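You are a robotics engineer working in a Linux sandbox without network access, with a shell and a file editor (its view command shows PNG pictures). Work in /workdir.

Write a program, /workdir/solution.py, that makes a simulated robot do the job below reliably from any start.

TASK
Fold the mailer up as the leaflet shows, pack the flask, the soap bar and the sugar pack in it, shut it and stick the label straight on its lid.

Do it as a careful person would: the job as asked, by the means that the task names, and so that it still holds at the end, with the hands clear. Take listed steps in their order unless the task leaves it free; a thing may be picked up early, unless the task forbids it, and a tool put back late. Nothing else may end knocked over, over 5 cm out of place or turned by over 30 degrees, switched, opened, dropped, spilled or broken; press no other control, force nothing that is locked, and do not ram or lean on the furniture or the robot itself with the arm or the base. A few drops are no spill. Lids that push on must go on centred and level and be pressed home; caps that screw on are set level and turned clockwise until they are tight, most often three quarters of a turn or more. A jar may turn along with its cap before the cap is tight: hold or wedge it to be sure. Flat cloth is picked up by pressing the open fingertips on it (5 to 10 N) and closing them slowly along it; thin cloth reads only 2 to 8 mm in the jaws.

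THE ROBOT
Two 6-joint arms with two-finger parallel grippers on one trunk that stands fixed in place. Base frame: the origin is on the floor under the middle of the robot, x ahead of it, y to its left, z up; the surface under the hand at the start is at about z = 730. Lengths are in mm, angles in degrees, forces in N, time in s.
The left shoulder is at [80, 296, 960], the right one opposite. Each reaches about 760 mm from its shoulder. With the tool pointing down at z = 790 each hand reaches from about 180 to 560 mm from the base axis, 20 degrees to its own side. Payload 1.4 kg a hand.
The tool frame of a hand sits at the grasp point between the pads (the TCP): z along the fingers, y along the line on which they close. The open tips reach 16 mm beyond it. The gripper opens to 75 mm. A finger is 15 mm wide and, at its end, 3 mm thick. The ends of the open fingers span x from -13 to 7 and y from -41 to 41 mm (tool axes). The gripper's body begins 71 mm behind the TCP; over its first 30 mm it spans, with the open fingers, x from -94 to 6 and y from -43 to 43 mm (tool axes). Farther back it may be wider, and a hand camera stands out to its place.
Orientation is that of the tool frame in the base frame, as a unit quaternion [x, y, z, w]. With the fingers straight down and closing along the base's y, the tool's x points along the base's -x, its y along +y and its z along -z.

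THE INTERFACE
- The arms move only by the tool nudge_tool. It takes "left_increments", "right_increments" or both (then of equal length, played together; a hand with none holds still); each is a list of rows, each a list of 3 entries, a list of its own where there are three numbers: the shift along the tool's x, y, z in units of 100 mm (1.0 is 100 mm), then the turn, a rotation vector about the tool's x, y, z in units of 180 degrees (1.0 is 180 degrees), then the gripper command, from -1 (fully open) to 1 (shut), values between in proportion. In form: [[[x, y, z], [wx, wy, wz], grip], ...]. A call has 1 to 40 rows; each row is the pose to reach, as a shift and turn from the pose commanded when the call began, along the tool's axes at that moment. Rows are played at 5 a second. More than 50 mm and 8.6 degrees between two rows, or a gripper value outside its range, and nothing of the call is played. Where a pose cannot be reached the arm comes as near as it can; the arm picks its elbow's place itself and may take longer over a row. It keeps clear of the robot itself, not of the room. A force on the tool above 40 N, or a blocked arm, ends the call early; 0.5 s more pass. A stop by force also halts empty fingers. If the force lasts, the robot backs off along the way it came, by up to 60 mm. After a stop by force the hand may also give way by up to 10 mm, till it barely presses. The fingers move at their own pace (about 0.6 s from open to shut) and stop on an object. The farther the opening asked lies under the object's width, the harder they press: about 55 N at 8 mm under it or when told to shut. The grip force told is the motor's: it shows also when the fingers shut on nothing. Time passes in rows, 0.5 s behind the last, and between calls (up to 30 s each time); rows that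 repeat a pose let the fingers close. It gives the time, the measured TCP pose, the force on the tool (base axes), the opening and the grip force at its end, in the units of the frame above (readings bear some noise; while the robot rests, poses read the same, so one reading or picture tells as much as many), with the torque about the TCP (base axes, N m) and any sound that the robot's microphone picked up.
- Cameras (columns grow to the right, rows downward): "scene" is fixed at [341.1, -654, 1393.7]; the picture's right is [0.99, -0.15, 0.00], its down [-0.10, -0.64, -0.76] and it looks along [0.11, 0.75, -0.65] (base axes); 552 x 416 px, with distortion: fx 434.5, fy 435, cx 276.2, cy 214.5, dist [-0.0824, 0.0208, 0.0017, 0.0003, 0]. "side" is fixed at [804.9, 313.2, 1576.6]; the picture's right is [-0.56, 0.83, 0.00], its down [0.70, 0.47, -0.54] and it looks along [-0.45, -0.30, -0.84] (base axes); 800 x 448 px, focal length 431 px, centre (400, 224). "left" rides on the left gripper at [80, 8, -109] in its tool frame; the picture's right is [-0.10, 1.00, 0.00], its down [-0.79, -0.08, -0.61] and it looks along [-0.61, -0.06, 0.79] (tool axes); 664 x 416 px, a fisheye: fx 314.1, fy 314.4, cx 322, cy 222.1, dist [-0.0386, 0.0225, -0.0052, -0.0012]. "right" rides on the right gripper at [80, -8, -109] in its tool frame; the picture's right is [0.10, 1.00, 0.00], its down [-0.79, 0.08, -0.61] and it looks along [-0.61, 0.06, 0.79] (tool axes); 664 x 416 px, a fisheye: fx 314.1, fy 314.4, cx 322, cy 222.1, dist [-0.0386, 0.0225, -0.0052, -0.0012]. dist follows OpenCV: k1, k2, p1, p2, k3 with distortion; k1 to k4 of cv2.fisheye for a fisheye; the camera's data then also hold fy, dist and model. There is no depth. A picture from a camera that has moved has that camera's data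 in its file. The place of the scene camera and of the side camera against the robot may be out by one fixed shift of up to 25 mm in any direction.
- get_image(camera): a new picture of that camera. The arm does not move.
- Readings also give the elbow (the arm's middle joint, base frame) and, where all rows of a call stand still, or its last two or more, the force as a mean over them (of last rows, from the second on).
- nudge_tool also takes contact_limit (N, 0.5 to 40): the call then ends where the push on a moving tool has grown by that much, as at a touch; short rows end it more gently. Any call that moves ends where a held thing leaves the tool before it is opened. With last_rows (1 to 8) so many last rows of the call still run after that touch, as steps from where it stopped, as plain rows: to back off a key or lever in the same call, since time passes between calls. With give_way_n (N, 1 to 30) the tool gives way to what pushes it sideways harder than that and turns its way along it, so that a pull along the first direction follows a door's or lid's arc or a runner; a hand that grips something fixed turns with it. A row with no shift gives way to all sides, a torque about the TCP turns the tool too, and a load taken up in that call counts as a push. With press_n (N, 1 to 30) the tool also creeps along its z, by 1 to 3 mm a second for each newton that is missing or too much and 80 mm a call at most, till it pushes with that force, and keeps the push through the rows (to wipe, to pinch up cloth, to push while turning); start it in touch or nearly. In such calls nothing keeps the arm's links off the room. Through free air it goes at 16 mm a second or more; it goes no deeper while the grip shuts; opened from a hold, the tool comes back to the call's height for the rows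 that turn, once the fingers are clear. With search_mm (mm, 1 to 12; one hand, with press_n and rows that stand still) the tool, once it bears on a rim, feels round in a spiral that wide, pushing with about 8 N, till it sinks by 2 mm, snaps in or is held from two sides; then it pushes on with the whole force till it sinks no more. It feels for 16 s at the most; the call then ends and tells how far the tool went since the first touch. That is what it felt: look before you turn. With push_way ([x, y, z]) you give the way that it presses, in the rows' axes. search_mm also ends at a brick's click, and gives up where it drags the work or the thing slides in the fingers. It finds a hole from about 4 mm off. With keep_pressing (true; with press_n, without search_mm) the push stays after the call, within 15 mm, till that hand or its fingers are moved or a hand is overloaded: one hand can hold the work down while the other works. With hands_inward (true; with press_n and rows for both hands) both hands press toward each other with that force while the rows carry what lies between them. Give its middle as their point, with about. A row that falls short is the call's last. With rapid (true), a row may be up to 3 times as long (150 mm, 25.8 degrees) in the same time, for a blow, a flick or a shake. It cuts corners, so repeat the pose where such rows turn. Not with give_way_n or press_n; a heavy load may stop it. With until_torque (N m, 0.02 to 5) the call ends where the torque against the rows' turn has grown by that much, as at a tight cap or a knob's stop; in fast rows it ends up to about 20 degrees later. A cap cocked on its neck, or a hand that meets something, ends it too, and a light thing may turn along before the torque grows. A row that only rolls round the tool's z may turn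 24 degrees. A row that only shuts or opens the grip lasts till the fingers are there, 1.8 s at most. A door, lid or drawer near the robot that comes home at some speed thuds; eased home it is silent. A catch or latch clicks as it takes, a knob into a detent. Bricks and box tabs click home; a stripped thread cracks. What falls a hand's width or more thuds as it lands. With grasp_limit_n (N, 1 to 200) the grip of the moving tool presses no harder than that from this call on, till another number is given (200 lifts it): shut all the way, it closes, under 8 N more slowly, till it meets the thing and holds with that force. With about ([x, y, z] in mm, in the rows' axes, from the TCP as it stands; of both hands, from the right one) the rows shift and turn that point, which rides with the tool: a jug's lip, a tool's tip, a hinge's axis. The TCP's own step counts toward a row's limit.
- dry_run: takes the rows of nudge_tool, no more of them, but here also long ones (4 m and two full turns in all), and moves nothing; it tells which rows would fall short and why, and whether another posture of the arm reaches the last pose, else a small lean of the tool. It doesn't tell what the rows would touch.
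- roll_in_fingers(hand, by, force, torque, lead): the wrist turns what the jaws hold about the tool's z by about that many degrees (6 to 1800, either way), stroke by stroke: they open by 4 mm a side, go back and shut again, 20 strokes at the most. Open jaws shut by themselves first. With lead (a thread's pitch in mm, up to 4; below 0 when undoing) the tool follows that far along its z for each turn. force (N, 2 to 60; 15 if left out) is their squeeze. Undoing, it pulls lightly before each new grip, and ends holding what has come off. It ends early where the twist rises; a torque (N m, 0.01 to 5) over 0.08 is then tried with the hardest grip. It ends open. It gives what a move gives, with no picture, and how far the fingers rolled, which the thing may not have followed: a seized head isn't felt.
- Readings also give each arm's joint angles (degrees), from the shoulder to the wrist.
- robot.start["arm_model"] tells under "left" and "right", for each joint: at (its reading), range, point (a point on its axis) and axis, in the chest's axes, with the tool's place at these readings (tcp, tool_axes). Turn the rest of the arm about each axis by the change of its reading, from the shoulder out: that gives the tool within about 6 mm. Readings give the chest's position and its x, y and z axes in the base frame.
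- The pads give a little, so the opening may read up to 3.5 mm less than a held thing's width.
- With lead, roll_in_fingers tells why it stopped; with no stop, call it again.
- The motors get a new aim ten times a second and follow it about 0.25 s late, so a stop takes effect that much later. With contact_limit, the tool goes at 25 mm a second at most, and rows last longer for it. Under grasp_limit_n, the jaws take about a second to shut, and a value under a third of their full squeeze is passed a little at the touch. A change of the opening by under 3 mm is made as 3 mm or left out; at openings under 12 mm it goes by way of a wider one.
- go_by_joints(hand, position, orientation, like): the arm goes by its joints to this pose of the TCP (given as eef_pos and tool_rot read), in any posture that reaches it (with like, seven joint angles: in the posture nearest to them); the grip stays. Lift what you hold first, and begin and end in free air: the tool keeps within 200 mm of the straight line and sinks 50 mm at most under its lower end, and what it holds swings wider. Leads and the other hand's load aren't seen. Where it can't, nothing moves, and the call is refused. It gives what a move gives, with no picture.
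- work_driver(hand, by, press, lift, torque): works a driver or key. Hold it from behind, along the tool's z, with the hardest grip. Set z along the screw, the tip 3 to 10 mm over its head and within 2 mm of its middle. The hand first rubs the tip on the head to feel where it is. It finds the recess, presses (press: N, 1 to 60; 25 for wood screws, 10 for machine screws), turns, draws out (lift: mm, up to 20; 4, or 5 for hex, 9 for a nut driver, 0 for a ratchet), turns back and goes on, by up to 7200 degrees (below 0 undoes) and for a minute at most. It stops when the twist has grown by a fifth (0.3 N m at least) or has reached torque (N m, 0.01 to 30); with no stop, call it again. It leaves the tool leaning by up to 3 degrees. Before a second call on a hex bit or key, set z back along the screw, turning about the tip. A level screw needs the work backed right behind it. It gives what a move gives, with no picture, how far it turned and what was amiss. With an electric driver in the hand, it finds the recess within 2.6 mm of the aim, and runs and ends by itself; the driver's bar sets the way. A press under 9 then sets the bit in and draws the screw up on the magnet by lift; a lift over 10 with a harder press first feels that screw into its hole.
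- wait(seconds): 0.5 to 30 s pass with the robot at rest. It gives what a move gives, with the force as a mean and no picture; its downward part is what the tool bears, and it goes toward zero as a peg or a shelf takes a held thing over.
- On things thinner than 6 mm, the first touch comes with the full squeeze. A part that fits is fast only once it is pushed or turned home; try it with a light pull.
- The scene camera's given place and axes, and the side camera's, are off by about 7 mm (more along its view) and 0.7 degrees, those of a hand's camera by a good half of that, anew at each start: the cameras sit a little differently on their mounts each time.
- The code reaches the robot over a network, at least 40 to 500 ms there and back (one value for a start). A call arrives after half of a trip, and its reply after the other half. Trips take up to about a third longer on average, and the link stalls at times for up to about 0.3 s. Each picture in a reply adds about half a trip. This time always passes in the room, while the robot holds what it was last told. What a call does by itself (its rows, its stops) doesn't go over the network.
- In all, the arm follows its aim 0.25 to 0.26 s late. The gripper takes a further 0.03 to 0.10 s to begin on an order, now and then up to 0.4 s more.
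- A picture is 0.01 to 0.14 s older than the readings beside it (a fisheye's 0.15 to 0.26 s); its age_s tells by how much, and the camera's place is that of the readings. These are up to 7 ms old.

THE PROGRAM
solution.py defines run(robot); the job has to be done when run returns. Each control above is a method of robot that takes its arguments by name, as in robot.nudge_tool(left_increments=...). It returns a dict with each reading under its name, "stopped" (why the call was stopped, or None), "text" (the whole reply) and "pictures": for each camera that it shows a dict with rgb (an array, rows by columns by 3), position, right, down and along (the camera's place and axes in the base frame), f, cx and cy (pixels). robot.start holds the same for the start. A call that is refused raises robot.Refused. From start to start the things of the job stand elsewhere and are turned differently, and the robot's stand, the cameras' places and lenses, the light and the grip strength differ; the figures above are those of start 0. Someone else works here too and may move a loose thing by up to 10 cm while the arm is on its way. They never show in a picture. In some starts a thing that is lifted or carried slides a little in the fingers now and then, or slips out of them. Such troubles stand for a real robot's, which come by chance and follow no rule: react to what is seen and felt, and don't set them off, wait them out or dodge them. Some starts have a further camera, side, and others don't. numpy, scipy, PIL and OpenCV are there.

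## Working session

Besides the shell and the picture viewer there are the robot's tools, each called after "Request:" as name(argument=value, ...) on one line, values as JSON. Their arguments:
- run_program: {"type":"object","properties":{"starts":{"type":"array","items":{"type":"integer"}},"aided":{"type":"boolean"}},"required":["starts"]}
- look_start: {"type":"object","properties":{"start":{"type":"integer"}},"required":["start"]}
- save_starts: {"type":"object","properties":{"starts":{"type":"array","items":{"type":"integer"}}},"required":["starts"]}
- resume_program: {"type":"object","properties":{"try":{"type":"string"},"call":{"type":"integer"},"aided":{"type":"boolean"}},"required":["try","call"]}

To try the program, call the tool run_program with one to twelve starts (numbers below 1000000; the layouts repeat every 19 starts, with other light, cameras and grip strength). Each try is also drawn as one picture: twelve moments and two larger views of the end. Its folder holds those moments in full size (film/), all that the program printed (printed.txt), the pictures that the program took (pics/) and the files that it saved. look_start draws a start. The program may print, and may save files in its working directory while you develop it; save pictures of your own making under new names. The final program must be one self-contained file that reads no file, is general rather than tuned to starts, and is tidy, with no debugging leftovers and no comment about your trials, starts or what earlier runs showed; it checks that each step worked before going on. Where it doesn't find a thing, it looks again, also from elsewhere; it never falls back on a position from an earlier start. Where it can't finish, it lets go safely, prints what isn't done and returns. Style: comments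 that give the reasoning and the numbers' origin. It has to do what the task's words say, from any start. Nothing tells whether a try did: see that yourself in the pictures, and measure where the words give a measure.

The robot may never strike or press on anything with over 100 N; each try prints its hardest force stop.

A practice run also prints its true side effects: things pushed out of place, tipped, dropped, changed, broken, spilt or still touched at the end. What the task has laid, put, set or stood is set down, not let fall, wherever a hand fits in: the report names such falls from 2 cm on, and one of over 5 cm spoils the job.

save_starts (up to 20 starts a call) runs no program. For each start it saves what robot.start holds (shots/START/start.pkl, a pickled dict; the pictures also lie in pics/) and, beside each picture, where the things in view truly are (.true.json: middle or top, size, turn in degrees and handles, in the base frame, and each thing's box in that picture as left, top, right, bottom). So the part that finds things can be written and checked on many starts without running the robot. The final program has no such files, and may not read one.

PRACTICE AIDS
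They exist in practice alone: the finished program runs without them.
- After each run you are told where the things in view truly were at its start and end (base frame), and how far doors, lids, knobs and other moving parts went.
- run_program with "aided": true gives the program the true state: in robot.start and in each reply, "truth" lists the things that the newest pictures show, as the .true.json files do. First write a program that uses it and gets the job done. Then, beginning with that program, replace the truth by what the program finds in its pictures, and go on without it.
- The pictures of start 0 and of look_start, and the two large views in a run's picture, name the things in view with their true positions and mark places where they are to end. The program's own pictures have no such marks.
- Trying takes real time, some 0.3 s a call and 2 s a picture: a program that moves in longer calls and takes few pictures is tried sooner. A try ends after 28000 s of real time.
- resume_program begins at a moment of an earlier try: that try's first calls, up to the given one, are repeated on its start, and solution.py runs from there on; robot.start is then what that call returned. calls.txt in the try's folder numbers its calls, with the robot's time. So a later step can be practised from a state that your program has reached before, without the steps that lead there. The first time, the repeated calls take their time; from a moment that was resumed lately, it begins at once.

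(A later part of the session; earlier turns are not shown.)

```bash
cd /workdir && cat src/find.py src/bot.py
```

```text
# ---------------------------------------------------------------- finding things

def find_blank(picture):
    """The flat blank's pose, and the share of it that is seen there: its outline is laid over
    the picture's warm colours, at every place and turn."""
    xs, ys, own = np.arange(-250, 1150, 6), np.arange(-800, 800, 6), np.arange(-330, 331, 6)
    colours, seen = picture.sample(plane(pose([0, 0, TABLE + CARD]), xs, ys), cv2.blur(picture.colour, (3, 3)))
    red, green, blue = np.moveaxis(colours + 4.0, -1, 0)
    warmth = np.log(red / blue)
    card = (warmth > 0.25) & (warmth < 0.85) & (green > 1.1 * blue) & (red > green)
    votes = (seen * (green > 55) * np.where(card, 1, -1)).astype(np.float32)        # the dark arms have no vote
    best = 0, None
    for turn in range(-180, 180, 3):
        grid = plane(pose(R=rot('z', -turn)), own, own)
        shape = np.any([inside(panel.outline, grid) for panel in PANELS.values()], 0).astype(np.float32)
        template = 2 * shape - cv2.dilate(shape, np.ones((9, 9)))
        scores = cv2.matchTemplate(votes, template, cv2.TM_CCORR) / np.abs(template).sum()
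        i, j = np.unravel_index(scores.argmax(), scores.shape)
        if scores[i, j] > best[0]:
            best = scores[i, j], pose([xs[i] - own[0], ys[j] - own[0], TABLE], rot('z', turn))
    return best


# What things look like from above, print reading along x: rectangles (x from, x to, y from, y to; mm),
# their colours after white balance, and how far their sides go down.
WOOD, PAPER = (112, 120, 116), (215, 215, 210)
LOOKS = {
    'flask': (((-46.5, 33, -22, 22), (195, 195, 175), 16), ((-37, 24, 0, 16.5), (105, 155, 110), 0), ((33, 46.5, -8, 8), (55, 135, 70), 16)),
    'soap bar': (((-37, 37, -23, 23), (215, 160, 180), 20), ((-37, 37, 0, 23), (205, 105, 140), 0)),
    'sugar pack': (((-35, 35, -24, 24), (205, 135, 45), 20), ((-35, 35, 0, 24), (170, 100, 60), 0)),
    'label': (((-60, 60, 2, 118), (62, 64, 72), 75), ((-42.5, 42.5, -23, 23), PAPER, 0), ((11, 36, -15, 3), (140, 140, 137), 0)),
}
# The room that they take, from the middle of their tops; the label's takes in its feeder.
BOUNDS = {'flask': ((-46.5, -22, -20), (46.5, 22, 0)), 'soap bar': ((-37, -23, -20), (37, 23, 0)),
          'sugar pack': ((-35, -24, -20), (35, 24, 0)), 'label': ((-60, -23, -75), (60, 118, 0))}
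ITEMS = ('soap bar', 'sugar pack', 'flask')
LEAFLET_FOOT = (((-240, 240, -30, 0), WOOD, 0), ((-210, 210, 0, 30), PAPER, 0))


def tones(colour, ground):
    """Two hues and the brightness, against the ground's. They level off, so that glare and shade change little."""
    red, green, blue = np.moveaxis(np.log((colour + 15.0) / np.add(ground, 15)), -1, 0)
    return np.float32(np.stack([np.tanh(4 * (red - green)), np.tanh(2.5 * (blue - green)), 0.7 * np.tanh(1.5 * green)], -1))


def paint(looks, slope, step, ground):
    """A thing as it shows in the plane of its top, seen along rays of this slope (x and y by z). Also gives the first pixel's place."""
    patches = [(np.add(rect, np.repeat(slope * depth * t, 2)), 0.7 * np.array(colour)) for t in np.linspace(1, 0.2, 5)
               for rect, colour, depth in looks if depth] + [look[:2] for look in looks]
    rects = np.array([rect for rect, _ in patches])
    xs, ys = [np.arange(rects[:, k].min() - 10, rects[:, k + 1].max() + 10, step) for k in (0, 2)]
    drawing = np.full((len(xs), len(ys), 3), ground, float)
    for (a, b, c, d), colour in patches:
        share = np.outer(*[np.clip(np.minimum(v - low, high - v) / step + 0.5, 0, 1) for v, low, high in ((xs, a, b), (ys, c, d))])
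        drawing += share[..., None] * (colour - drawing)
    return drawing, np.array([xs[0], ys[0], 0])


def match(picture, looks, T, reach, step, turns, ground=WOOD):
    """Lay a thing's looks over the picture, in the plane of pose T: up to `reach` from T and at these turns.
    Returns the best correlation and the pose that gives it."""
    eye = apply(inv(T), picture.T[:3, 3])
    slope = eye / max(eye[2] + looks[0][2], np.hypot(*eye[:2]) / 1.5)
    drawing, corner = paint(looks, np.zeros(2), step, ground)
    half = int((reach + np.linalg.norm(corner[:2] + step * np.array(drawing.shape[:2])) + looks[0][2] * np.hypot(*slope[:2])) / step)
    span = np.arange(-half, half + 1) * step
    grid = plane(T, span, span)
    colours, seen = picture.sample(grid, cv2.blur(picture.colour, (3, 3)))
    colours[~seen | (picture.sample(grid, picture.covered)[0] > 0)] = ground
    view, best = tones(cv2.GaussianBlur(colours, None, 1.5 / step), ground), (0, T)
    for turn in turns:
        drawing, corner = paint(looks, (slope @ rot('z', turn))[:2], step, ground)
        template = tones(cv2.GaussianBlur(drawing, None, 1.5 / step), ground)
        turned = cv2.warpAffine(view, cv2.getRotationMatrix2D((half, half), -turn, 1), view.shape[:2], borderMode=cv2.BORDER_REPLICATE)
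        contrast = cv2.matchTemplate(turned, template, cv2.TM_CCOEFF) / np.sum((template - template.mean((0, 1))) ** 2)
        scores = cv2.matchTemplate(turned, template, cv2.TM_CCOEFF_NORMED) * np.clip(contrast / 0.6, 0, 1)
        xs, ys = span[:scores.shape[0]] - corner[0], span[:scores.shape[1]] - corner[1]
        i, j = np.unravel_index(np.argmax(scores - (np.hypot(xs[:, None], ys) > reach)), scores.shape)
        if scores[i, j] > best[0]:
            best = scores[i, j], T @ pose(R=rot('z', turn)) @ pose([xs[i], ys[j], 0])
    return best


def find(picture, looks, T, reach, ground=WOOD):
    """As match, at all turns, from coarse to fine."""
    every = np.arange(0.0, 360, 10)
    for stage in ((reach, 4, every), (25, 3, every), (8, 1.5, np.arange(-9, 9.1, 1.5)), (3, 1, np.arange(-2, 2.1, 0.5))):
        score, T = match(picture, looks, T, *stage, ground)
    return score, T


def square_up(picture, T):
    """Refine the label's pose by its four edges: there the blue falls off, whatever it lies on."""
    x, y, nx, ny = np.array([(x, 23 * s, 0, s) for x in range(-36, 37, 6) for s in (1, -1)]
                            + [(42.5 * s, y, s, 0) for y in range(-18, 19, 6) for s in (1, -1)]).T[..., None]
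    offsets = np.arange(-4, 6, 0.25)
    for _ in range(2):
        lines = np.stack(np.broadcast_arrays(x + nx * offsets, y + ny * offsets, 0), -1)
        blue = picture.sample(apply(T, lines), picture.colour)[0][..., 2]
        found = offsets[gaussian_filter1d(blue, 3, axis=1, order=1).argmin(1)]
        effects = np.c_[nx, ny, np.radians(x * ny - y * nx), np.ones(len(x))]       # of shift, turn and size
        fit = least_squares(lambda v: effects @ v - found, np.zeros(4), loss='soft_l1', f_scale=0.3).x
        T = T @ pose([*fit[:2], 0], rot('z', fit[2]))
    return T


def find_anywhere(pictures, name, middles):
    """Search each picture widely round these places, and take the find on which the pictures agree best:
    whatever else looks alike does not lie at the thing's height, and so seems to move between them."""
    finds = [match(picture, LOOKS[name], pose([*middle, TABLE - BOUNDS[name][0][2]]), 290, 5, np.arange(0.0, 360, 12))
             for picture in pictures for middle in middles]
    places = [T for _, T in sorted(finds, key=lambda found: -found[0])[:6]]
    seen = [sorted((match(picture, LOOKS[name], T, 15, 2, np.arange(-9, 9.1, 3)) for picture in pictures), key=lambda found: -found[0])
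            for T in places]
    return max(seen, key=lambda views: views[0][0] + (views[1][0] + views[2][0]) / 2)[0]


# ---------------------------------------------------------------- moving

UP = np.array([0, 0, 1.0])
PRESS = -12.5 * UP      # N; with the card's friction of 0.35 it holds the blank against the creases' 3 N
LEVERS = (8, 8, 7, 5, 4, 2.5)       # about how far the hand moves (mm) for a degree of each joint


class Stopped(Failure):
    """The robot ended a move early."""


def other(hand):
    return HANDS[hand == 'left']


def near(A, B, length, angle):
    return bool(np.all(np.less(gap(A, B), (length, angle))))


def span(a, b):
    """About how far the hand moves between two sets of joint angles."""
    return np.abs((b - a) * LEVERS).max()


def route(arm, start, end, free):
    """Stops in joint space with free legs between them: straight, or over the top, or else
    where two trees of random steps meet that grow from both ends."""
    def moved(q, shift, turn=(0, 0, 0)):
        return arm.solve(pose(shift) @ arm.true_pose(q, 0) @ twist([0, 0, 0, *turn]))

    over = [[moved(q, by * UP) for q in ends] for by in (40, 90, 150) for ends in ([start], [end], [start, end])]
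    for ways in [[]] + over:
        stops = [start, *ways, end]
        if all(arm.leeway(q) > 0 for q in ways) and all(map(free, stops, stops[1:])):
            return stops
    chance, trees = np.random.default_rng(0), ([[start]], [[end]])
    for k in range(1200):
        mine, theirs = trees[k % 2], trees[1 - k % 2]
        path = mine[chance.integers(len(mine))]
        q = moved(path[-1], chance.normal(25 * UP, 50), chance.normal(0, 12, 3))
        if arm.leeway(q) > 0 and free(path[-1], q, k / 200):        # the longer the search, the less room will do
            mine.append(path + [q])
            rest = min(theirs, key=lambda one: span(one[-1], q))
            if free(q, rest[-1], k / 200):
                return (mine[-1] + rest[::-1])[::-1 if k % 2 else 1]
    raise Failure(f'the {arm.hand} hand finds no free way')


class Bot:
    """Moves the hands along true poses, making up for the arms' errors, softness and friction."""
    to_beat = -np.inf       # while options are compared, a rating under this need not be worked out in full

    def __init__(self, robot):
        self.robot = robot
        self.arms = {hand: Arm(robot.start, hand) for hand in HANDS}
        self.tracker = Tracker(self.arms)
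        self.things = {}            # name: Block
        self.gains = {}             # each camera's white balance
        self.clicks = 0             # heard so far; each of the four tabs clicks home
        self.read(robot.start)

    def read(self, reply):
        self.reply = reply
        self.clicks += str(reply.get('heard')).count('click')
        for arm in self.arms.values():
            arm.take_reading(reply)

    def check(self, condition, trouble):
        if not condition:
            raise Failure(trouble)

    def anchor(self, hand):
        """Rows count from the robot's last command, which is not known at the start or after a stop.
        A move by the joints, to where the hand already is, sets it."""
        arm = self.arms[hand]
        arm.goal, T = arm.q, arm.read_pose(arm.q)
        with contextlib.suppress(self.robot.Refused):       # too close to the robot's body; it is made up for later
            self.robot.go_by_joints(hand=hand, position=T[:3, 3].tolist(), like=np.insert(arm.goal, 2, 0).tolist(),
                                    orientation=Rotation.from_matrix(T[:3, :3]).as_quat().tolist())
            arm.told, arm.push, arm.adrift = arm.goal, np.zeros(6), False
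        self.read(self.robot.wait(seconds=0.5))

    def picture(self, name, data=None):
        picture = Picture(name, data or self.robot.get_image(camera=name)['pictures'][name])
        if name in HANDS:
            picture.q, picture.way = self.arms[name].q, self.arms[name].way
        picture.T = self.tracker.camera(picture)[0]
        if name not in self.gains:
            self.gains[name] = rough_balance(picture)
        picture.colour = picture.rgb * self.gains[name]
        picture.covered = np.zeros(picture.rgb.shape[:2], np.uint8)
        for arm in self.arms.values():
            draw_arm(picture.covered, picture, arm)
        return picture

    def glance(self, *names, moved=0, changed=None, spread=8, otherwise=None):
        """Take pictures and bring the mailer's state up to date. Returns how many edge points fit.
        Changed gives the angles at which creases should now stand, otherwise those at which a failure would leave them."""
        pictures = [self.picture(name) for name in names]
        self.tracker.loosen(moved, changed or {}, spread)
        return self.tracker.update(pictures, changed or (), otherwise)

    def look(self, *names, moved=2, **creases):
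        """As glance; where the mailer is not as expected, all cameras search for it."""
        self.check(self.glance(*names, moved=moved, **creases) or self.glance('scene', *HANDS, moved=20, **creases),
                   'the mailer cannot be made out')

    def send(self, hand, table, **options):
        """Play rows of commanded joint angles and opening, split where they pass the robot's 50 mm and 8.6 degrees."""
        arm = self.arms[hand]
        table = np.vstack([[*arm.told, arm.opening], table])
        poses = [arm.read_pose(row[:6]) for row in table]
        parts = [int(np.divide(gap(A, B), (45, 7.5)).max()) + 1 for A, B in zip(poses, poses[1:])]
        at = np.concatenate([i + np.arange(1, n + 1) / n for i, n in enumerate(parts)])
        table = np.array([np.interp([0, *at], np.arange(len(table)), column) for column in table.T]).T
        poses = [arm.read_pose(row[:6]) for row in table[:41]]
        steps = [untwist(inv(poses[0]) @ T) for T in poses]
        rows = [[(step[:3] / 100).tolist(), (step[3:] / 180).tolist(), 1 - row[6] / 37.5] for step, row in zip(steps, table)][1:]
        self.read(self.robot.nudge_tool(**{hand + '_increments': rows}, **options))
        stopped = self.reply['stopped'] or ''
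        short = re.search(r'out of reach.*?row (\d+).*?short by ([\d.]+) mm', self.reply['text'])
        number = re.search(r'row (\d+)', stopped) or short
        done = int(number[1]) if number else len(rows)
        arm.told, arm.opening = table[done, :6], float(table[done, 6])
        if stopped:
            idle = self.arms[other(hand)]
            kept = [*idle.told, idle.opening]
            for one in (arm, idle):
                one.told, one.adrift = one.q, True      # the robot now holds the poses that it has got to
            # Card that slides along the pads also counts as a thing that has left the tool.
            if len(arm.load) or 'left the tool' not in stopped:
                arm.goal, arm.push, idle.push = arm.q, np.zeros(6), np.zeros(6)
                raise Stopped(f'the {hand} hand was {stopped.split(";")[0]}')
            if idle.push.any():
                self.send(idle.hand, [kept])
            done -= 1
        elif short:
            # The robot has kept its command off its own body. That may cut a corner or weaken a push; more is a failure.
            share = min(float(short[2]) / (gap(*poses[done - 1:done + 1])[0] + 0.1), 1)
            arm.told, arm.adrift = arm.told + share * (table[done - 1, :6] - arm.told), True
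            # The rest of this row, and its repeats, would fall short as well.
            done = np.searchsorted(at, np.ceil(at[done - 1])) + 1
            if not (arm.push.any() or near(arm.read_pose(arm.told), arm.read_pose(table[done, :6]), 35, 20)):
                arm.goal = arm.q
                raise Stopped(f'the {hand} hand would meet the robot itself')
            while done + 1 < len(table) and np.allclose(table[done], table[done + 1]):
                done += 1
        if done + 1 < len(table):
            self.send(hand, table[done + 1:], **options)

    def follow(self, hand, joints, openings, push=None, point=TIP, hold=2, **options):
        """Run through these joint angles, each command ahead by the joint's friction lag. The joints are
        springs, so a push (N, at this point of the tool) is made by commanding them further still."""
        arm = self.arms[hand]
        commands, reached = [], arm.q
        for k, q in enumerate(joints):
            way = np.clip((q - reached) / 0.15, -1, 1)
            reached = np.where(np.abs(way) == 1, q, reached)
            share = min((k + 1) / min(len(joints), 4), 1)
            wanted = np.zeros(6) if push is None else arm.give(q, np.asarray(push, float), point)
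            command = q + way * np.where(way > 0, arm.lag[1], arm.lag[0]) + (1 - share) * arm.push + share * wanted
            commands.append(np.clip(command, arm.range[:, 0] + 0.5, arm.range[:, 1] - 0.5))
        arm.goal, arm.push = joints[-1], wanted
        table = np.c_[commands, np.clip(openings, 0, 75)]
        self.send(hand, np.vstack([table] + [table[-1:]] * hold), **options)

    def here(self, hand):
        return self.arms[hand].true_pose(self.arms[hand].goal, 0)

    def go(self, hand, *path, opening=None, speed=20, **options):
        """Lead the hand through these poses in straight lines; speed is in mm per row (5 rows a second).
        The opening is one value, set at once, or a list with a value for each pose."""
        arm = self.arms[hand]
        path = [self.here(hand), *path]
        opening = arm.opening if opening is None else opening
        stops = [opening] * len(path) if np.isscalar(opening) else [arm.opening, *opening]
        joints, openings = [], []
        for A, B, a, b in zip(path, path[1:], stops, stops[1:]):
            length, angle = gap(A, B)
            count = int(max(length / speed, abs(b - a) / speed, angle / min(5, speed / 2))) + 1
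            if len(path) == 2 and (arm.push.any() or options.get('push') is not None):
                count = max(count, 4)
            for t in np.arange(1, count + 1) / count:
                joints.append(arm.solve(between(A, B, t)))
                openings.append(a + t * (b - a))
        worst = min(joints, key=arm.leeway)
        if arm.leeway(worst) < -2:
            raise Failure(f'the {hand} hand cannot reach that far (joints {worst.round()})')
        self.follow(hand, joints, openings, **options)

    def creep(self, hand, T, back):
        """Come to a pose in two equal legs from `back` away; the first shows how far each joint trails here."""
        arm = self.arms[hand]
        self.go(hand, pose(back) @ T, hold=0)
        before = arm.goal
        self.go(hand, pose(np.divide(back, 2)) @ T, speed=6)
        for j in np.flatnonzero(np.abs(arm.goal - before) > 0.4):
            forward = arm.goal[j] > before[j]
            arm.lag[int(forward), j] = np.clip((arm.told[j] - arm.q[j]) * (1 if forward else -1), 0.2, 2)
        self.go(hand, T, speed=6)

    # ------------------------------------------------------------ keeping clear

    def posture(self, hand, T=None, opening=None, tip=None):
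        """An arm's balls, as commanded and as they truly are: now, or with its hand at T and, if a tip
        is given, pressing down with it."""
        arm = self.arms[hand]
        if T is None:
            return balls(arm, arm.told, arm.opening), placed(arm, arm.goal, arm.opening)[1]
        q = arm.solve(T, 1)
        read, true = placed(arm, q, opening, T)
        return read if tip is None else balls(arm, q + arm.give(q, PRESS, tip), opening), true

    def spare(self, body, beside=None, card=None, touching=False, but=()):
        """The room (mm) that an arm has beyond what it needs: from the robot itself, the table, the things
        on it, the other arm (beside) and the card (a k-d tree). Touching lets the fingers off the last and the table."""
        read, true = body
        free = true[2 * len(ROUGH_FINGER):] if touching else true
        hand = read[:, 3] <= 30
        room = [(one[:, ::2] - STAND).max(1) - one[:, 3] - guard for one, guard in ((read, GUARDS[0]), (true[hand], 5))]
        room += [distance(read[hand], read[-UPPER_ARM:]) - GUARDS[2], free[:, 2] - free[:, 3] - TABLE - 8]
        room += [thing.distance(true[:, :3]) - true[:, 3] - 8 for name, thing in self.things.items() if name not in but]
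        if beside is not None:
            room += [distance(read, beside[0]) - GUARDS[1], distance(true, beside[1]) - 15]
        if card is not None:
            room.append(card.query(free[:, :3], distance_upper_bound=120)[0] - free[:, 3] - (4 if touching else 12))
        return min(np.min(r) for r in room)

    def card(self, angles=None, M=None):
        return cKDTree(card_points(self.tracker.M if M is None else M, {**self.tracker.angles, **(angles or {})}))

    def clearance(self, M):
        """How far the card would be from feeder and leaflet, with the mailer at this pose."""
        points = card_points(M, self.tracker.angles)
        return min([np.inf] + [thing.distance(points).min() for name, thing in self.things.items() if name not in ITEMS])

    def rate(self, hand, keys, beside=None, cards=None, but=()):
        """How well a hand fits these poses and openings: 1 with room to spare, below 0 not at all."""
        arm = self.arms[hand]
        worst = min(1, *[(arm.leeway(arm.solve(key[0], 0)) - 1.5) / 10 for key in keys])
        for key, card in zip(keys, cards or [None] * len(keys)):
            if worst > self.to_beat:
                worst = min(worst, self.spare(self.posture(hand, *key), beside, card, True, but) / 15)
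        return worst

    def best(self, options, rating):
        """The first option that rates well, or else the best one; and its rating."""
        outer, best, highest = self.to_beat, options[0], -np.inf
        for option in options:
            self.to_beat = highest
            score = rating(*option)
            if score > highest:
                best, highest = option, score
            if highest > 0.7:
                break
        self.to_beat = outer
        return best, highest

    def choose(self, options, rating, what, least=-0.3):
        option, score = self.best(options, rating)
        self.check(score > least, f'no hand can get at {what}')
        return option

    def travel(self, hand, T, opening=None, speed=30):
        """Go to T through free air, by the joints, round whatever is in the way."""
        arm = self.arms[hand]
        if arm.adrift:
            self.anchor(hand)
        opening = arm.opening if opening is None else opening
        start, end = arm.goal, arm.solve(T)
        if arm.leeway(end) < -2:
            raise Failure(f'the {hand} hand cannot reach that far (joints {end.round()})')
        beside, card, wide = self.posture(other(hand)), self.card(), max(opening, arm.opening)

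        def spare(q):
            return self.spare(placed(arm, q, wide), beside, card)

        def steps(a, b, size):
            return np.linspace(a, b, int(span(a, b) / size) + 2)[1:]

        def free(a, b, less=0):
            # Where the hand starts or ends close to something, the way must lead straight off it.
            return all(spare(q) > min(0, *[room + 0.2 * span(q, at) for at, room in ends]) - 2 - less for q in steps(a, b, 15))

        ends = [(q, spare(q)) for q in (start, end)]
        stops = route(arm, start, end, free)
        joints = np.vstack([steps(a, b, speed) for a, b in zip(stops, stops[1:])])
        self.follow(hand, list(joints), [opening] * len(joints))

    def approach(self, hand, place, opening=None):
        """Travel to the pose that place() gives and have a look; once more if the mailer has moved meanwhile."""
        for _ in range(3):
            T = place()
            self.travel(hand, T, opening)
            self.look(hand)
            if gap(T, place())[0] < 15:
                return
        raise Failure('the mailer does not keep still')

    def park(self, hand):
        T = pose([310, 380 if hand == 'left' else -380, 970], DOWN)
        if gap(T, self.arms[hand].true_pose())[0] > 30:
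            self.travel(hand, T)

    # ------------------------------------------------------------ getting one's bearings

    # Poses of the left hand (the right one's mirror them) from which it looks at the blank: x, y from the blank,
    # height, and bearing, pitch and lean. They work each joint through the range in which it is used later.
    VIEWS = ((330, 60, 210, 180, 0, 0), (450, 220, 150, 90, 25, 0), (330, 130, 140, 180, 10, 40), (340, 60, 130, 100, 25, 30),
             (400, 40, 130, 220, -10, 0), (330, 90, 130, 180, 20, -20), (420, 200, 140, 80, 0, -20))

    def find_mailer(self):
        """Find the blank, and measure each arm's errors on it."""
        # Parked, the arm on the scene camera's side would hide the blank from it; high over the middle it does not.
        side = np.sign(self.robot.start['pictures']['scene']['position'][1])
        first = HANDS[int(side < 0)]
        self.park(other(first))
        self.travel(first, pose([260, side * 40, 980], upright(side * 135)), 75)
        self.tracker = Tracker(self.arms)
        score, M = max((find_blank(self.picture(name)) for name in ('scene', *HANDS)), key=lambda found: found[0])
        self.check(score > 0.3, 'the flat mailer is not to be seen')
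        self.tracker.put(M)
        self.first_look('scene')
        for hand, s in ((first, side), (other(first), -side)):
            good = 0
            for x, y, z, bearing, pitch, lean in self.VIEWS:
                T = pose([x, s * (y + np.clip(s * self.tracker.M[1, 3], 0, 120)), TABLE + z], upright(s * bearing, pitch, s * lean))
                if self.rate(hand, [(T, 75)]) > 0:
                    self.travel(hand, T, 75)
                    good += bool(self.glance(hand) if good > 2 else self.first_look(hand))
            self.check(good > 2, f'the {hand} camera does not make out the mailer')
            self.park(hand)

    def first_look(self, name):
        """A look from a camera whose place is so uncertain that the blank has to be searched for."""
        picture = self.picture(name)
        score, M = find_blank(picture)
        off = gap(M, self.tracker.M) if score else (np.inf, 0)
        if off[0] < 120 and off[1] < 15:
            picture.T = self.tracker.M @ inv(M) @ picture.T
            self.gains[name] *= fine_balance(picture, card_points(self.tracker.M, {}))
            picture.colour = picture.rgb * self.gains[name]
        return self.tracker.observe(picture)
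```

```bash
cd /workdir && sed -n 1,330p src/fold.py
```

```text
# ---------------------------------------------------------------- folding

SIDES = {'left': -1, 'right': 1}        # the sign of the mailer's X
# A side's angles (outer wall, top strip, inner wall, front ear, back ear) when it is rolled, and when it has sprung open again.
ROLLED = (89.6, 80.4, 98.9, 89.5, 89.5)
SPRUNG = (52, 48, 66, 99, 92)
HINGE = (0, 59, 62)                     # of the lid, on the finished box


def side_angles(side, angles):
    return dict(zip([f'{side} {part}' for part in ('outer', 'top', 'inner', 'front ear', 'back ear')], angles))


def sprung(peak):
    """The angle at which a crease comes to rest after it has been folded this far (measured on this card)."""
    return max(0.62 * (peak - 14), 0)


class Folder(Bot):
    """The steps that fold the blank."""

    def at(self, p, R, point=TIP):
        """The hand's pose with this point of the tool at p; p and R are in the mailer's frame."""
        return self.tracker.M @ pose(p, R) @ pose(-np.asarray(point, float))

    def dwell(self):
        """A crease takes its full set in about ten seconds."""
        self.read(self.robot.wait(seconds=12))

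    def against(self, name, angles, spot, R):
        """The pose in which the shut fingers just touch a panel's outer face, their tips at this spot of it."""
        P = panel_poses(self.tracker.M, {**self.tracker.angles, **angles})[name]
        T = pose(apply(P, [*spot, 0]), self.tracker.M[:3, :3] @ R) @ pose(-TIP)
        points = apply(inv(P) @ T, both(FINGER, 0))
        return pose(-points[inside(PANELS[name].outline, points), 2].max() * P[:3, 2]) @ T

    # ------------------------------------------------------------ one hand folds a panel that lies on the table

    def prise_pose(self, name, along, way, pitch, behind, tilt, opening, height=2):
        """The inner fingertip on the parent panel, `behind` the crease, with the hand tilted about it."""
        panel = PANELS[name]
        R = upright(np.degrees(np.arctan2(*way * panel.axis[1::-1])), pitch, way * tilt)
        tip = [5 if pitch else 0, -np.sign(R[:, 1] @ panel.out) * opening / 2, 16]
        return self.at(panel.at * [1, 1, 0] - behind * panel.out + along * panel.axis + height * UP, R, tip), tip

    def prise_plan(self, name, peak, tilt, tighter=0):
        """Where the inner finger stands, and the steps of one pass: tilt, jaw opening there, and how much less is asked."""
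        panel, rest = PANELS[name], max(self.tracker.angles[name], 0)
        length = ((panel.outline - panel.at[:2]) @ panel.out[:2]).max()
        # The jaws open 75 mm; 5 mm are left beside the edge. The panel stops where its edge meets the inner pad.
        behind = max(min(70 - length * cos(rest), length * cos(180 - peak + tilt) / cos(tilt) + 3), 7)
        peak = min(peak, 180 + tilt - np.degrees(np.arccos(behind * cos(tilt) / length)))
        shut = (CARD + behind * sin(peak)) / sin(180 - peak + tilt)
        edge, high = behind + length * cos(rest), length * sin(rest)
        # Under about 36 degrees to the jaws' line the edge sticks to the pad and is lifted by the tilt alone;
        # beyond that it slides up the pad as the jaws close.
        if rest > 36:
            # The tilt comes before the closing: near the crease the outer tip would need so much force that the inner one slid.
            wide = behind * cos(tilt) + np.sqrt(max((0.7 * length) ** 2 - (behind * sin(tilt)) ** 2, 0))
            steps = [(0, min(edge, behind + 14), 0), (tilt, wide, 0), (tilt, shut, 0)]
        else:
            rise = min(high + behind * sin(tilt), length)
            slant = np.degrees(np.arcsin(rise / length))
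            # The squeeze makes the inner finger slide. It must not get past the crease, or the whole blank is lifted.
            squeeze = 18 if rest > 12 else behind - 1 + tighter
            steps = [(0 if rest > 8 else -3, edge, min(squeeze, 18)), (tilt, behind * cos(tilt) + length * cos(slant) - 2, min(squeeze, 14))]
            if slant > 38 and peak > tilt + slant:
                steps.append((tilt, shut, 0))
            else:
                peak = tilt + slant
        return behind, steps, peak

    # Tilt and pitch of the hand, and the best rating that they get: with less of either it takes more passes.
    PRISES = {(45, 30): 1, (38, 30): 0.45, (38, 15): 0.35, (30, 30): 0.3, (30, 15): 0.2, (30, 0): 0.1}

    def prise_options(self, name):
        middle = (PANELS[name].outline @ PANELS[name].axis[:2]).mean()
        alongs = {'front': (55, -55, 85, -85, 28, -28), 'left inner': (0, 8, -8), 'right inner': (0, 8, -8)}
        return [(hand, along, way, pitch, tilt) for tilt, pitch in self.PRISES
                for hand in (HANDS[::-1] if 'right' in name else HANDS)
                for along in alongs.get(name, [np.sign(middle) * 86]) for way in (1, -1)]

    def rate_prise(self, name, peak, card, hand, along, way, pitch, tilt):
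        worth = self.PRISES[tilt, pitch]
        if worth <= self.to_beat:
            return worth
        behind, steps, _ = self.prise_plan(name, peak, tilt)
        keys = []
        for angle, width, height in ((0, 75, 2), (*steps[-1][:2], 2), (0, 75, 80)):
            T, tip = self.prise_pose(name, along, way, pitch, behind, angle, width, height)
            keys.append((T, width, tip if height == 2 else None))
        return min(worth, self.rate(hand, keys, cards=[card] * 3))

    def prise(self, name, peak, tighter=0, outwards=0):
        """One pass: press the parent panel with one fingertip and bring the panel up with the other finger."""
        card = self.card({name: 0})
        hand, along, way, pitch, tilt = self.choose(
            self.prise_options(name), lambda *option: self.rate_prise(name, peak, card, *option), f'the {name} panel')
        behind, steps, peak = self.prise_plan(name, peak, tilt, tighter)
        press = PRESS * (1.4 if name == 'front' and self.tracker.angles[name] < 12 else 1)      # a long crease, not yet broken

        def place(*state):
            return self.prise_pose(name, along, way, pitch, behind - outwards, *state)

        self.park(other(hand))
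        self.approach(hand, lambda: place(0, 75, 80)[0], 75)
        T, tip = place(steps[0][0], 75)
        self.creep(hand, T, 36 * UP)
        self.go(hand, T, push=press, point=tip)
        for k, (angle, width, squeeze) in enumerate(steps):
            T, tip = place(angle, width)
            self.go(hand, T, opening=[width - squeeze], push=press, point=tip, grasp_limit_n=14,
                    speed=10 if squeeze and k else 5, hold=1 if k else 5)
        self.dwell()
        T, tip = place(tilt / 2, 75)
        self.go(hand, place(tilt, max(width, 50))[0], T, opening=[max(width, 50), 75], push=PRESS / 2, point=tip, speed=8, hold=0)
        self.go(hand, place(10, 75, 10)[0], place(0, 75, 80)[0])
        self.look(hand, moved=8, changed={name: sprung(peak)})

    def fold_flat(self, name, least, peak):
        """Fold a panel, pass by pass, till it stays at the least angle or more. After a pass in vain
        the jaws close further or less far, and the fingers stand further out or in (mm)."""
        variants = [(0, 0), (3, 2), (-2, 0), (5, -3), (1, 4), (12, 0)]
        for _ in range(12):
            before = self.tracker.angles[name]
            if before >= least:
                return
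            self.prise(name, peak, *variants[0])
            if self.tracker.angles[name] < max(before + 3, 5):
                variants.append(variants.pop(0))
            elif self.tracker.angles[name] > 12:
                variants.sort(key=any)
        raise Failure(f'the {name} panel does not stay up')

    # ------------------------------------------------------------ pinching a panel that stands

    def pinch_pose(self, name, spot, heading, flip, angles=None):
        """The pads on this spot of a panel, with the fingers pointing along this heading in the flat blank.
        Flip (1 or -1) picks the side of the camera."""
        P = panel_poses(self.tracker.M, {**self.tracker.angles, **(angles or {})})[name]
        y, z = np.array([0, 0, flip]), np.array([cos(heading), sin(heading), 0])
        return P @ pose([*spot, CARD / 2], np.array([np.cross(y, z), y, z]).T) @ pose([0, 0, -8])

    def pinch(self, hand, place, opening=40, force=55, back=65, aside=0, push=None):
        """Close the jaws on card at the pose that place() gives once the hand has had a look.
        For card that leans, they come in this far aside, along the mailer's X."""
        self.approach(hand, lambda: place() @ pose([0, 0, -back]), opening)
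        T = place()
        self.creep(hand, pose(aside * self.tracker.M[:3, 0]) @ T, -50 * T[:3, 2])
        if push is not None:
            self.go(hand, T, push=push / 3)
        self.go(hand, T, opening=[0], grasp_limit_n=force, speed=10, hold=4, push=push)
        self.check_hold(hand)

    def clamp(self, hand, push=None):
        """Jaws aim 8 mm under the width at which they first stall, so card that then gives way is left in a weak grip.
        Eased and shut anew, they press it flat."""
        arm, T = self.arms[hand], self.here(hand)
        for _ in range(3):
            if arm.squeeze < 20 and arm.width > 3.5:
                self.go(hand, T, opening=arm.width + 3.5, push=push, hold=1)
                self.go(hand, T, opening=0, push=push, hold=4)

    def check_hold(self, hand):
        self.check(self.arms[hand].width > 1, f'the {hand} hand has no hold on the card')

    def let_go(self, hand, opening=35, back=65, up=0):
        T = self.here(hand)
        if self.arms[hand].push.any():
            self.go(hand, T)
        self.go(hand, T, opening=[opening], speed=10)
        self.go(hand, pose(up * UP) @ T @ pose([0, 0, -back]))

    def hold_front(self, holders, places, move=np.eye(4), card_then=None, pitches=(34, 26, 18)):
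        """Hold the front wall, and by it the mailer, with one of these hands, so far towards its own end.
        The hold has to fit after the given move as well. Returns the hand."""
        def place(hand, X, pitch):
            s = SIDES[hand]
            return self.pinch_pose('front', (s * X, -104), 90 + s * pitch, -s, {'front': max(self.tracker.angles['front'], 83)})

        def rating(*option):
            T = place(*option)
            return self.rate(option[0], [(T, 40), (T @ pose([0, 0, -65]), 40), (move @ T, 20)], cards=[card, card, card_then])

        card = self.card()
        option = self.choose([(hand, X, pitch) for pitch in pitches for hand in holders for X in places], rating, 'the front wall')
        self.park(other(option[0]))
        self.pinch(option[0], lambda: place(*option))
        return option[0]

    def set_front(self):
        """Turn the front wall in a pinch till its ears meet the side panels. It then stays at 82 degrees or more;
        at less, its ears would later hold the top strips up."""
        def swing(angle):
            A, B = [panel_poses(self.tracker.M, {'front': front})['front'] for front in (max(self.tracker.angles['front'], 83), angle)]
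            return B @ inv(A)

        hand = self.hold_front(HANDS, (-25, 5, -55, 35), swing(145), self.card({'front': 145}))
        path = [swing(angle) @ self.here(hand) for angle in (85, 100, 115, 130, 145)]
        self.go(hand, *path, speed=8, push=-4 * UP)
        self.dwell()
        self.check_hold(hand)
        self.go(hand, *path[-2::-1], speed=8)
        self.let_go(hand)
        self.look(hand, moved=8, changed={'front': 84}, spread=2)

    def hold_ear(self, move):
        """Hold the blank by a back ear that stands, in a way that fits after the move as well. Returns the hand."""
        card = self.card()

        def place(hand, side, slant, flip):
            s = SIDES[side]
            return self.pinch_pose(side + ' back ear', (s * 136, 86), 90 + s * (90 + slant), flip * s)

        def rating(*option):
            T = place(*option)
            return self.rate(option[0], [(A @ T @ pose([0, 0, -back]), 40) for A in (np.eye(4), move) for back in (0, 65)],
                             cards=[card, card, None, None])

        options = [(hand, side, slant, flip) for flip in (1, -1) for slant in (0, -25, 25) for side in HANDS
                   for hand in (side, other(side)) if self.tracker.angles[side + ' back ear'] > 70]
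        if not options:
            raise Failure('the flat blank offers no hold')
        option = self.choose(options, rating, 'a back ear')
        self.park(other(option[0]))
        self.pinch(option[0], lambda: place(*option))
        return option[0]

    def fold_front_ear(self, side):
        """The shut fingers sweep the ear round. The wall is held, or it would tip inwards and jam the ear on the floor."""
        name, s = side + ' front ear', SIDES[side]

        def path(bearing, pitch, lean):
            R = rot('x', -lean) @ upright(-90 + s * bearing, pitch)
            return [self.against(name, {name: angle}, (s * 136, -98), R) for angle in (-25, 0, 25, 50, 75, 100, 125, 155, 185)]

        def rating(*option):
            poses = path(*option)
            return self.rate(side, [(T, 0) for T in poses[::2] + [pose(45 * UP) @ poses[0]]], self.posture(other(side)))

        option = self.choose([(bearing, pitch, lean) for lean in (0, 10) for pitch in (30, 15) for bearing in (90, 60, 120, 30)],
                             rating, f'the {name}')
        self.approach(side, lambda: pose(45 * UP) @ path(*option)[0], 0)
        poses = path(*option)
        self.go(side, poses[0], hold=0)
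        self.go(side, *poses[1:], speed=8, hold=15)
        self.go(side, *poses[-2:1:-1], pose(50 * UP) @ poses[2], speed=12)
        self.look(side, moved=3, changed={name: sprung(173)}, spread=3)

    def swing_side(self, side, opening, start, *stops):
        """Pinch a side's inner wall and lead the side through these stops: the pads' distance from the flat blank's middle,
        and the angles of outer wall, top strip and inner wall. Start gives the first one from the angles at rest.
        Tells whether the hand has got to all of them; the card can stand up like a strut and hold it off."""
        s = SIDES[side]

        def place(pitch, X, *angles):
            return self.pinch_pose(side + ' inner', (s * X, 0), 90 + s * (90 - pitch), s, side_angles(side, angles))

        def first():
            return start(*[self.tracker.angles[name] for name in side_angles(side, range(3))])

        def rating(pitch):
            T = place(pitch, *first())
            keys = [(T @ pose([0, 0, -80]), opening), (T, opening)] + [(place(pitch, *stop), 3) for stop in stops]
            return self.rate(side, keys, self.posture(other(side)))

        pitch, = self.choose([(10,), (18,), (25,), (0,), (34,)], rating, f'the {side} side')
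        self.pinch(side, lambda: place(pitch, *first()), opening, 200, 80)
        if self.arms[side].width > 10:      # the wall stands across the jaws; from further back, a finger lays it flat
            T = self.here(side)
            self.go(side, *[T @ pose([0, 0, -back]) for back in (8, 8, 0, 0)], opening=[40, 12, 8, 0], speed=8, hold=4)
        self.clamp(side)
        self.check(self.arms[side].width < 10, f'the jaws do not close on the {side} side')
        last, missed = first(), 0
        for stop in stops:
            try:
                if stop[2] > 90 and self.arms[side].width > 4.5:
                    # A fingertip is wedged under the outer wall. It is set down beside it, or it would snap out and strike the table.
                    last = *stop[:2], 86, 0
                    self.go(side, self.here(side))
                    self.go(side, place(pitch, *last), opening=14, speed=4)
                    self.go(side, place(pitch, *last), push=-6 * UP)
                    self.go(side, place(pitch, *last), opening=[0], speed=4, push=-8 * UP, hold=4)
                    self.clamp(side, -8 * UP)
                self.go(side, *[place(pitch, *row) for row in np.linspace(last, stop, 6)[1:]], speed=8, hold=8,
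                        push=-8 * UP if stop[1] < 10 else None)
            except Stopped:                 # the pads are pressed on the table here, which the robot may take for a collision
                self.anchor(side)
            last, missed = stop, max(missed, gap(self.arms[side].true_pose(), place(pitch, *stop))[0])
            if stop[2] > 90:
                self.dwell()
        self.let_go(side, min(opening, 44), 80)
        return missed < 25

    def raise_side(self, side):
        """Swing a side up once, so that a finger can get under it."""
        self.swing_side(side, 36, lambda *rest: (210, *rest), (210, 95, 0, 5), (210, 45, 0, 10))
        self.look(side, moved=4, changed=side_angles(side, (37, 0, 38)), spread=3, otherwise=side_angles(side, (0, 0, 65)))

    def break_top(self, side):
        """Break the crease of the narrow top strip, which else stays straight while the soft one beside it takes the bend,
        and the tabs miss their slots. The pads cover the inner wall, the strip and 6 mm more; the table backs the outer wall."""
        broken = self.swing_side(side, 56, lambda outer, top, inner: (168, outer, top + 0.55 * inner, 0),
                                 (170, 3, 66, 0), (170, 4, 114, 0), (171, 62, 50, 0), (171, 35, 60, 0))
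        self.look(side, moved=4, changed=side_angles(side, (25, 64, 19) if broken else (53, 7, 16)), spread=3)

    def raise_back(self, holder, site):
        """Swing the back wall up by its standing ears. A wrist turns through only half of the way, and the lid's
        weight would tip the blank if it were let go, so the hands take turns. The holder stays.
        The blank moves on to its site as the rising lid makes room."""
        for hand, start, end in ((other(holder), 0, 52), (holder, 46, 89)):
            s, name = SIDES[hand], hand + ' back ear'

            def place(slant, ear, angle):
                return self.pinch_pose(name, (s * 138, 86), 90 + s * (90 + slant), s, {name: ear, 'back': angle})

            def rating(slant, ear):
                first, last = place(slant, ear, start), site @ inv(self.tracker.M) @ place(slant, ear, end)
                return self.rate(hand, [(first @ pose([0, 0, -65]), 30), (first, 30), (last, 3)],
                                 self.posture(other(hand)), [self.card(), self.card(), self.card({'back': end}, site)])

            grip = self.choose([(start + more, ear) for ear in (90, 86) for more in (0, -5, 5, -10)], rating, f'the {name}', -1)
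            self.pinch(hand, lambda: place(*grip, self.tracker.angles['back']), 36, aside=s * 45 * cos(self.tracker.angles[name]))
            if hand == holder:
                self.let_go(other(hand), 25, 45, 25)
            M, now = self.tracker.M, self.tracker.angles['back']
            self.go(hand, *[between(M, site, t ** 2) @ inv(M) @ place(*grip, now + t * (end - now)) for t in np.linspace(0, 1, 7)[1:]],
                    speed=8, push=-2 * UP)
```

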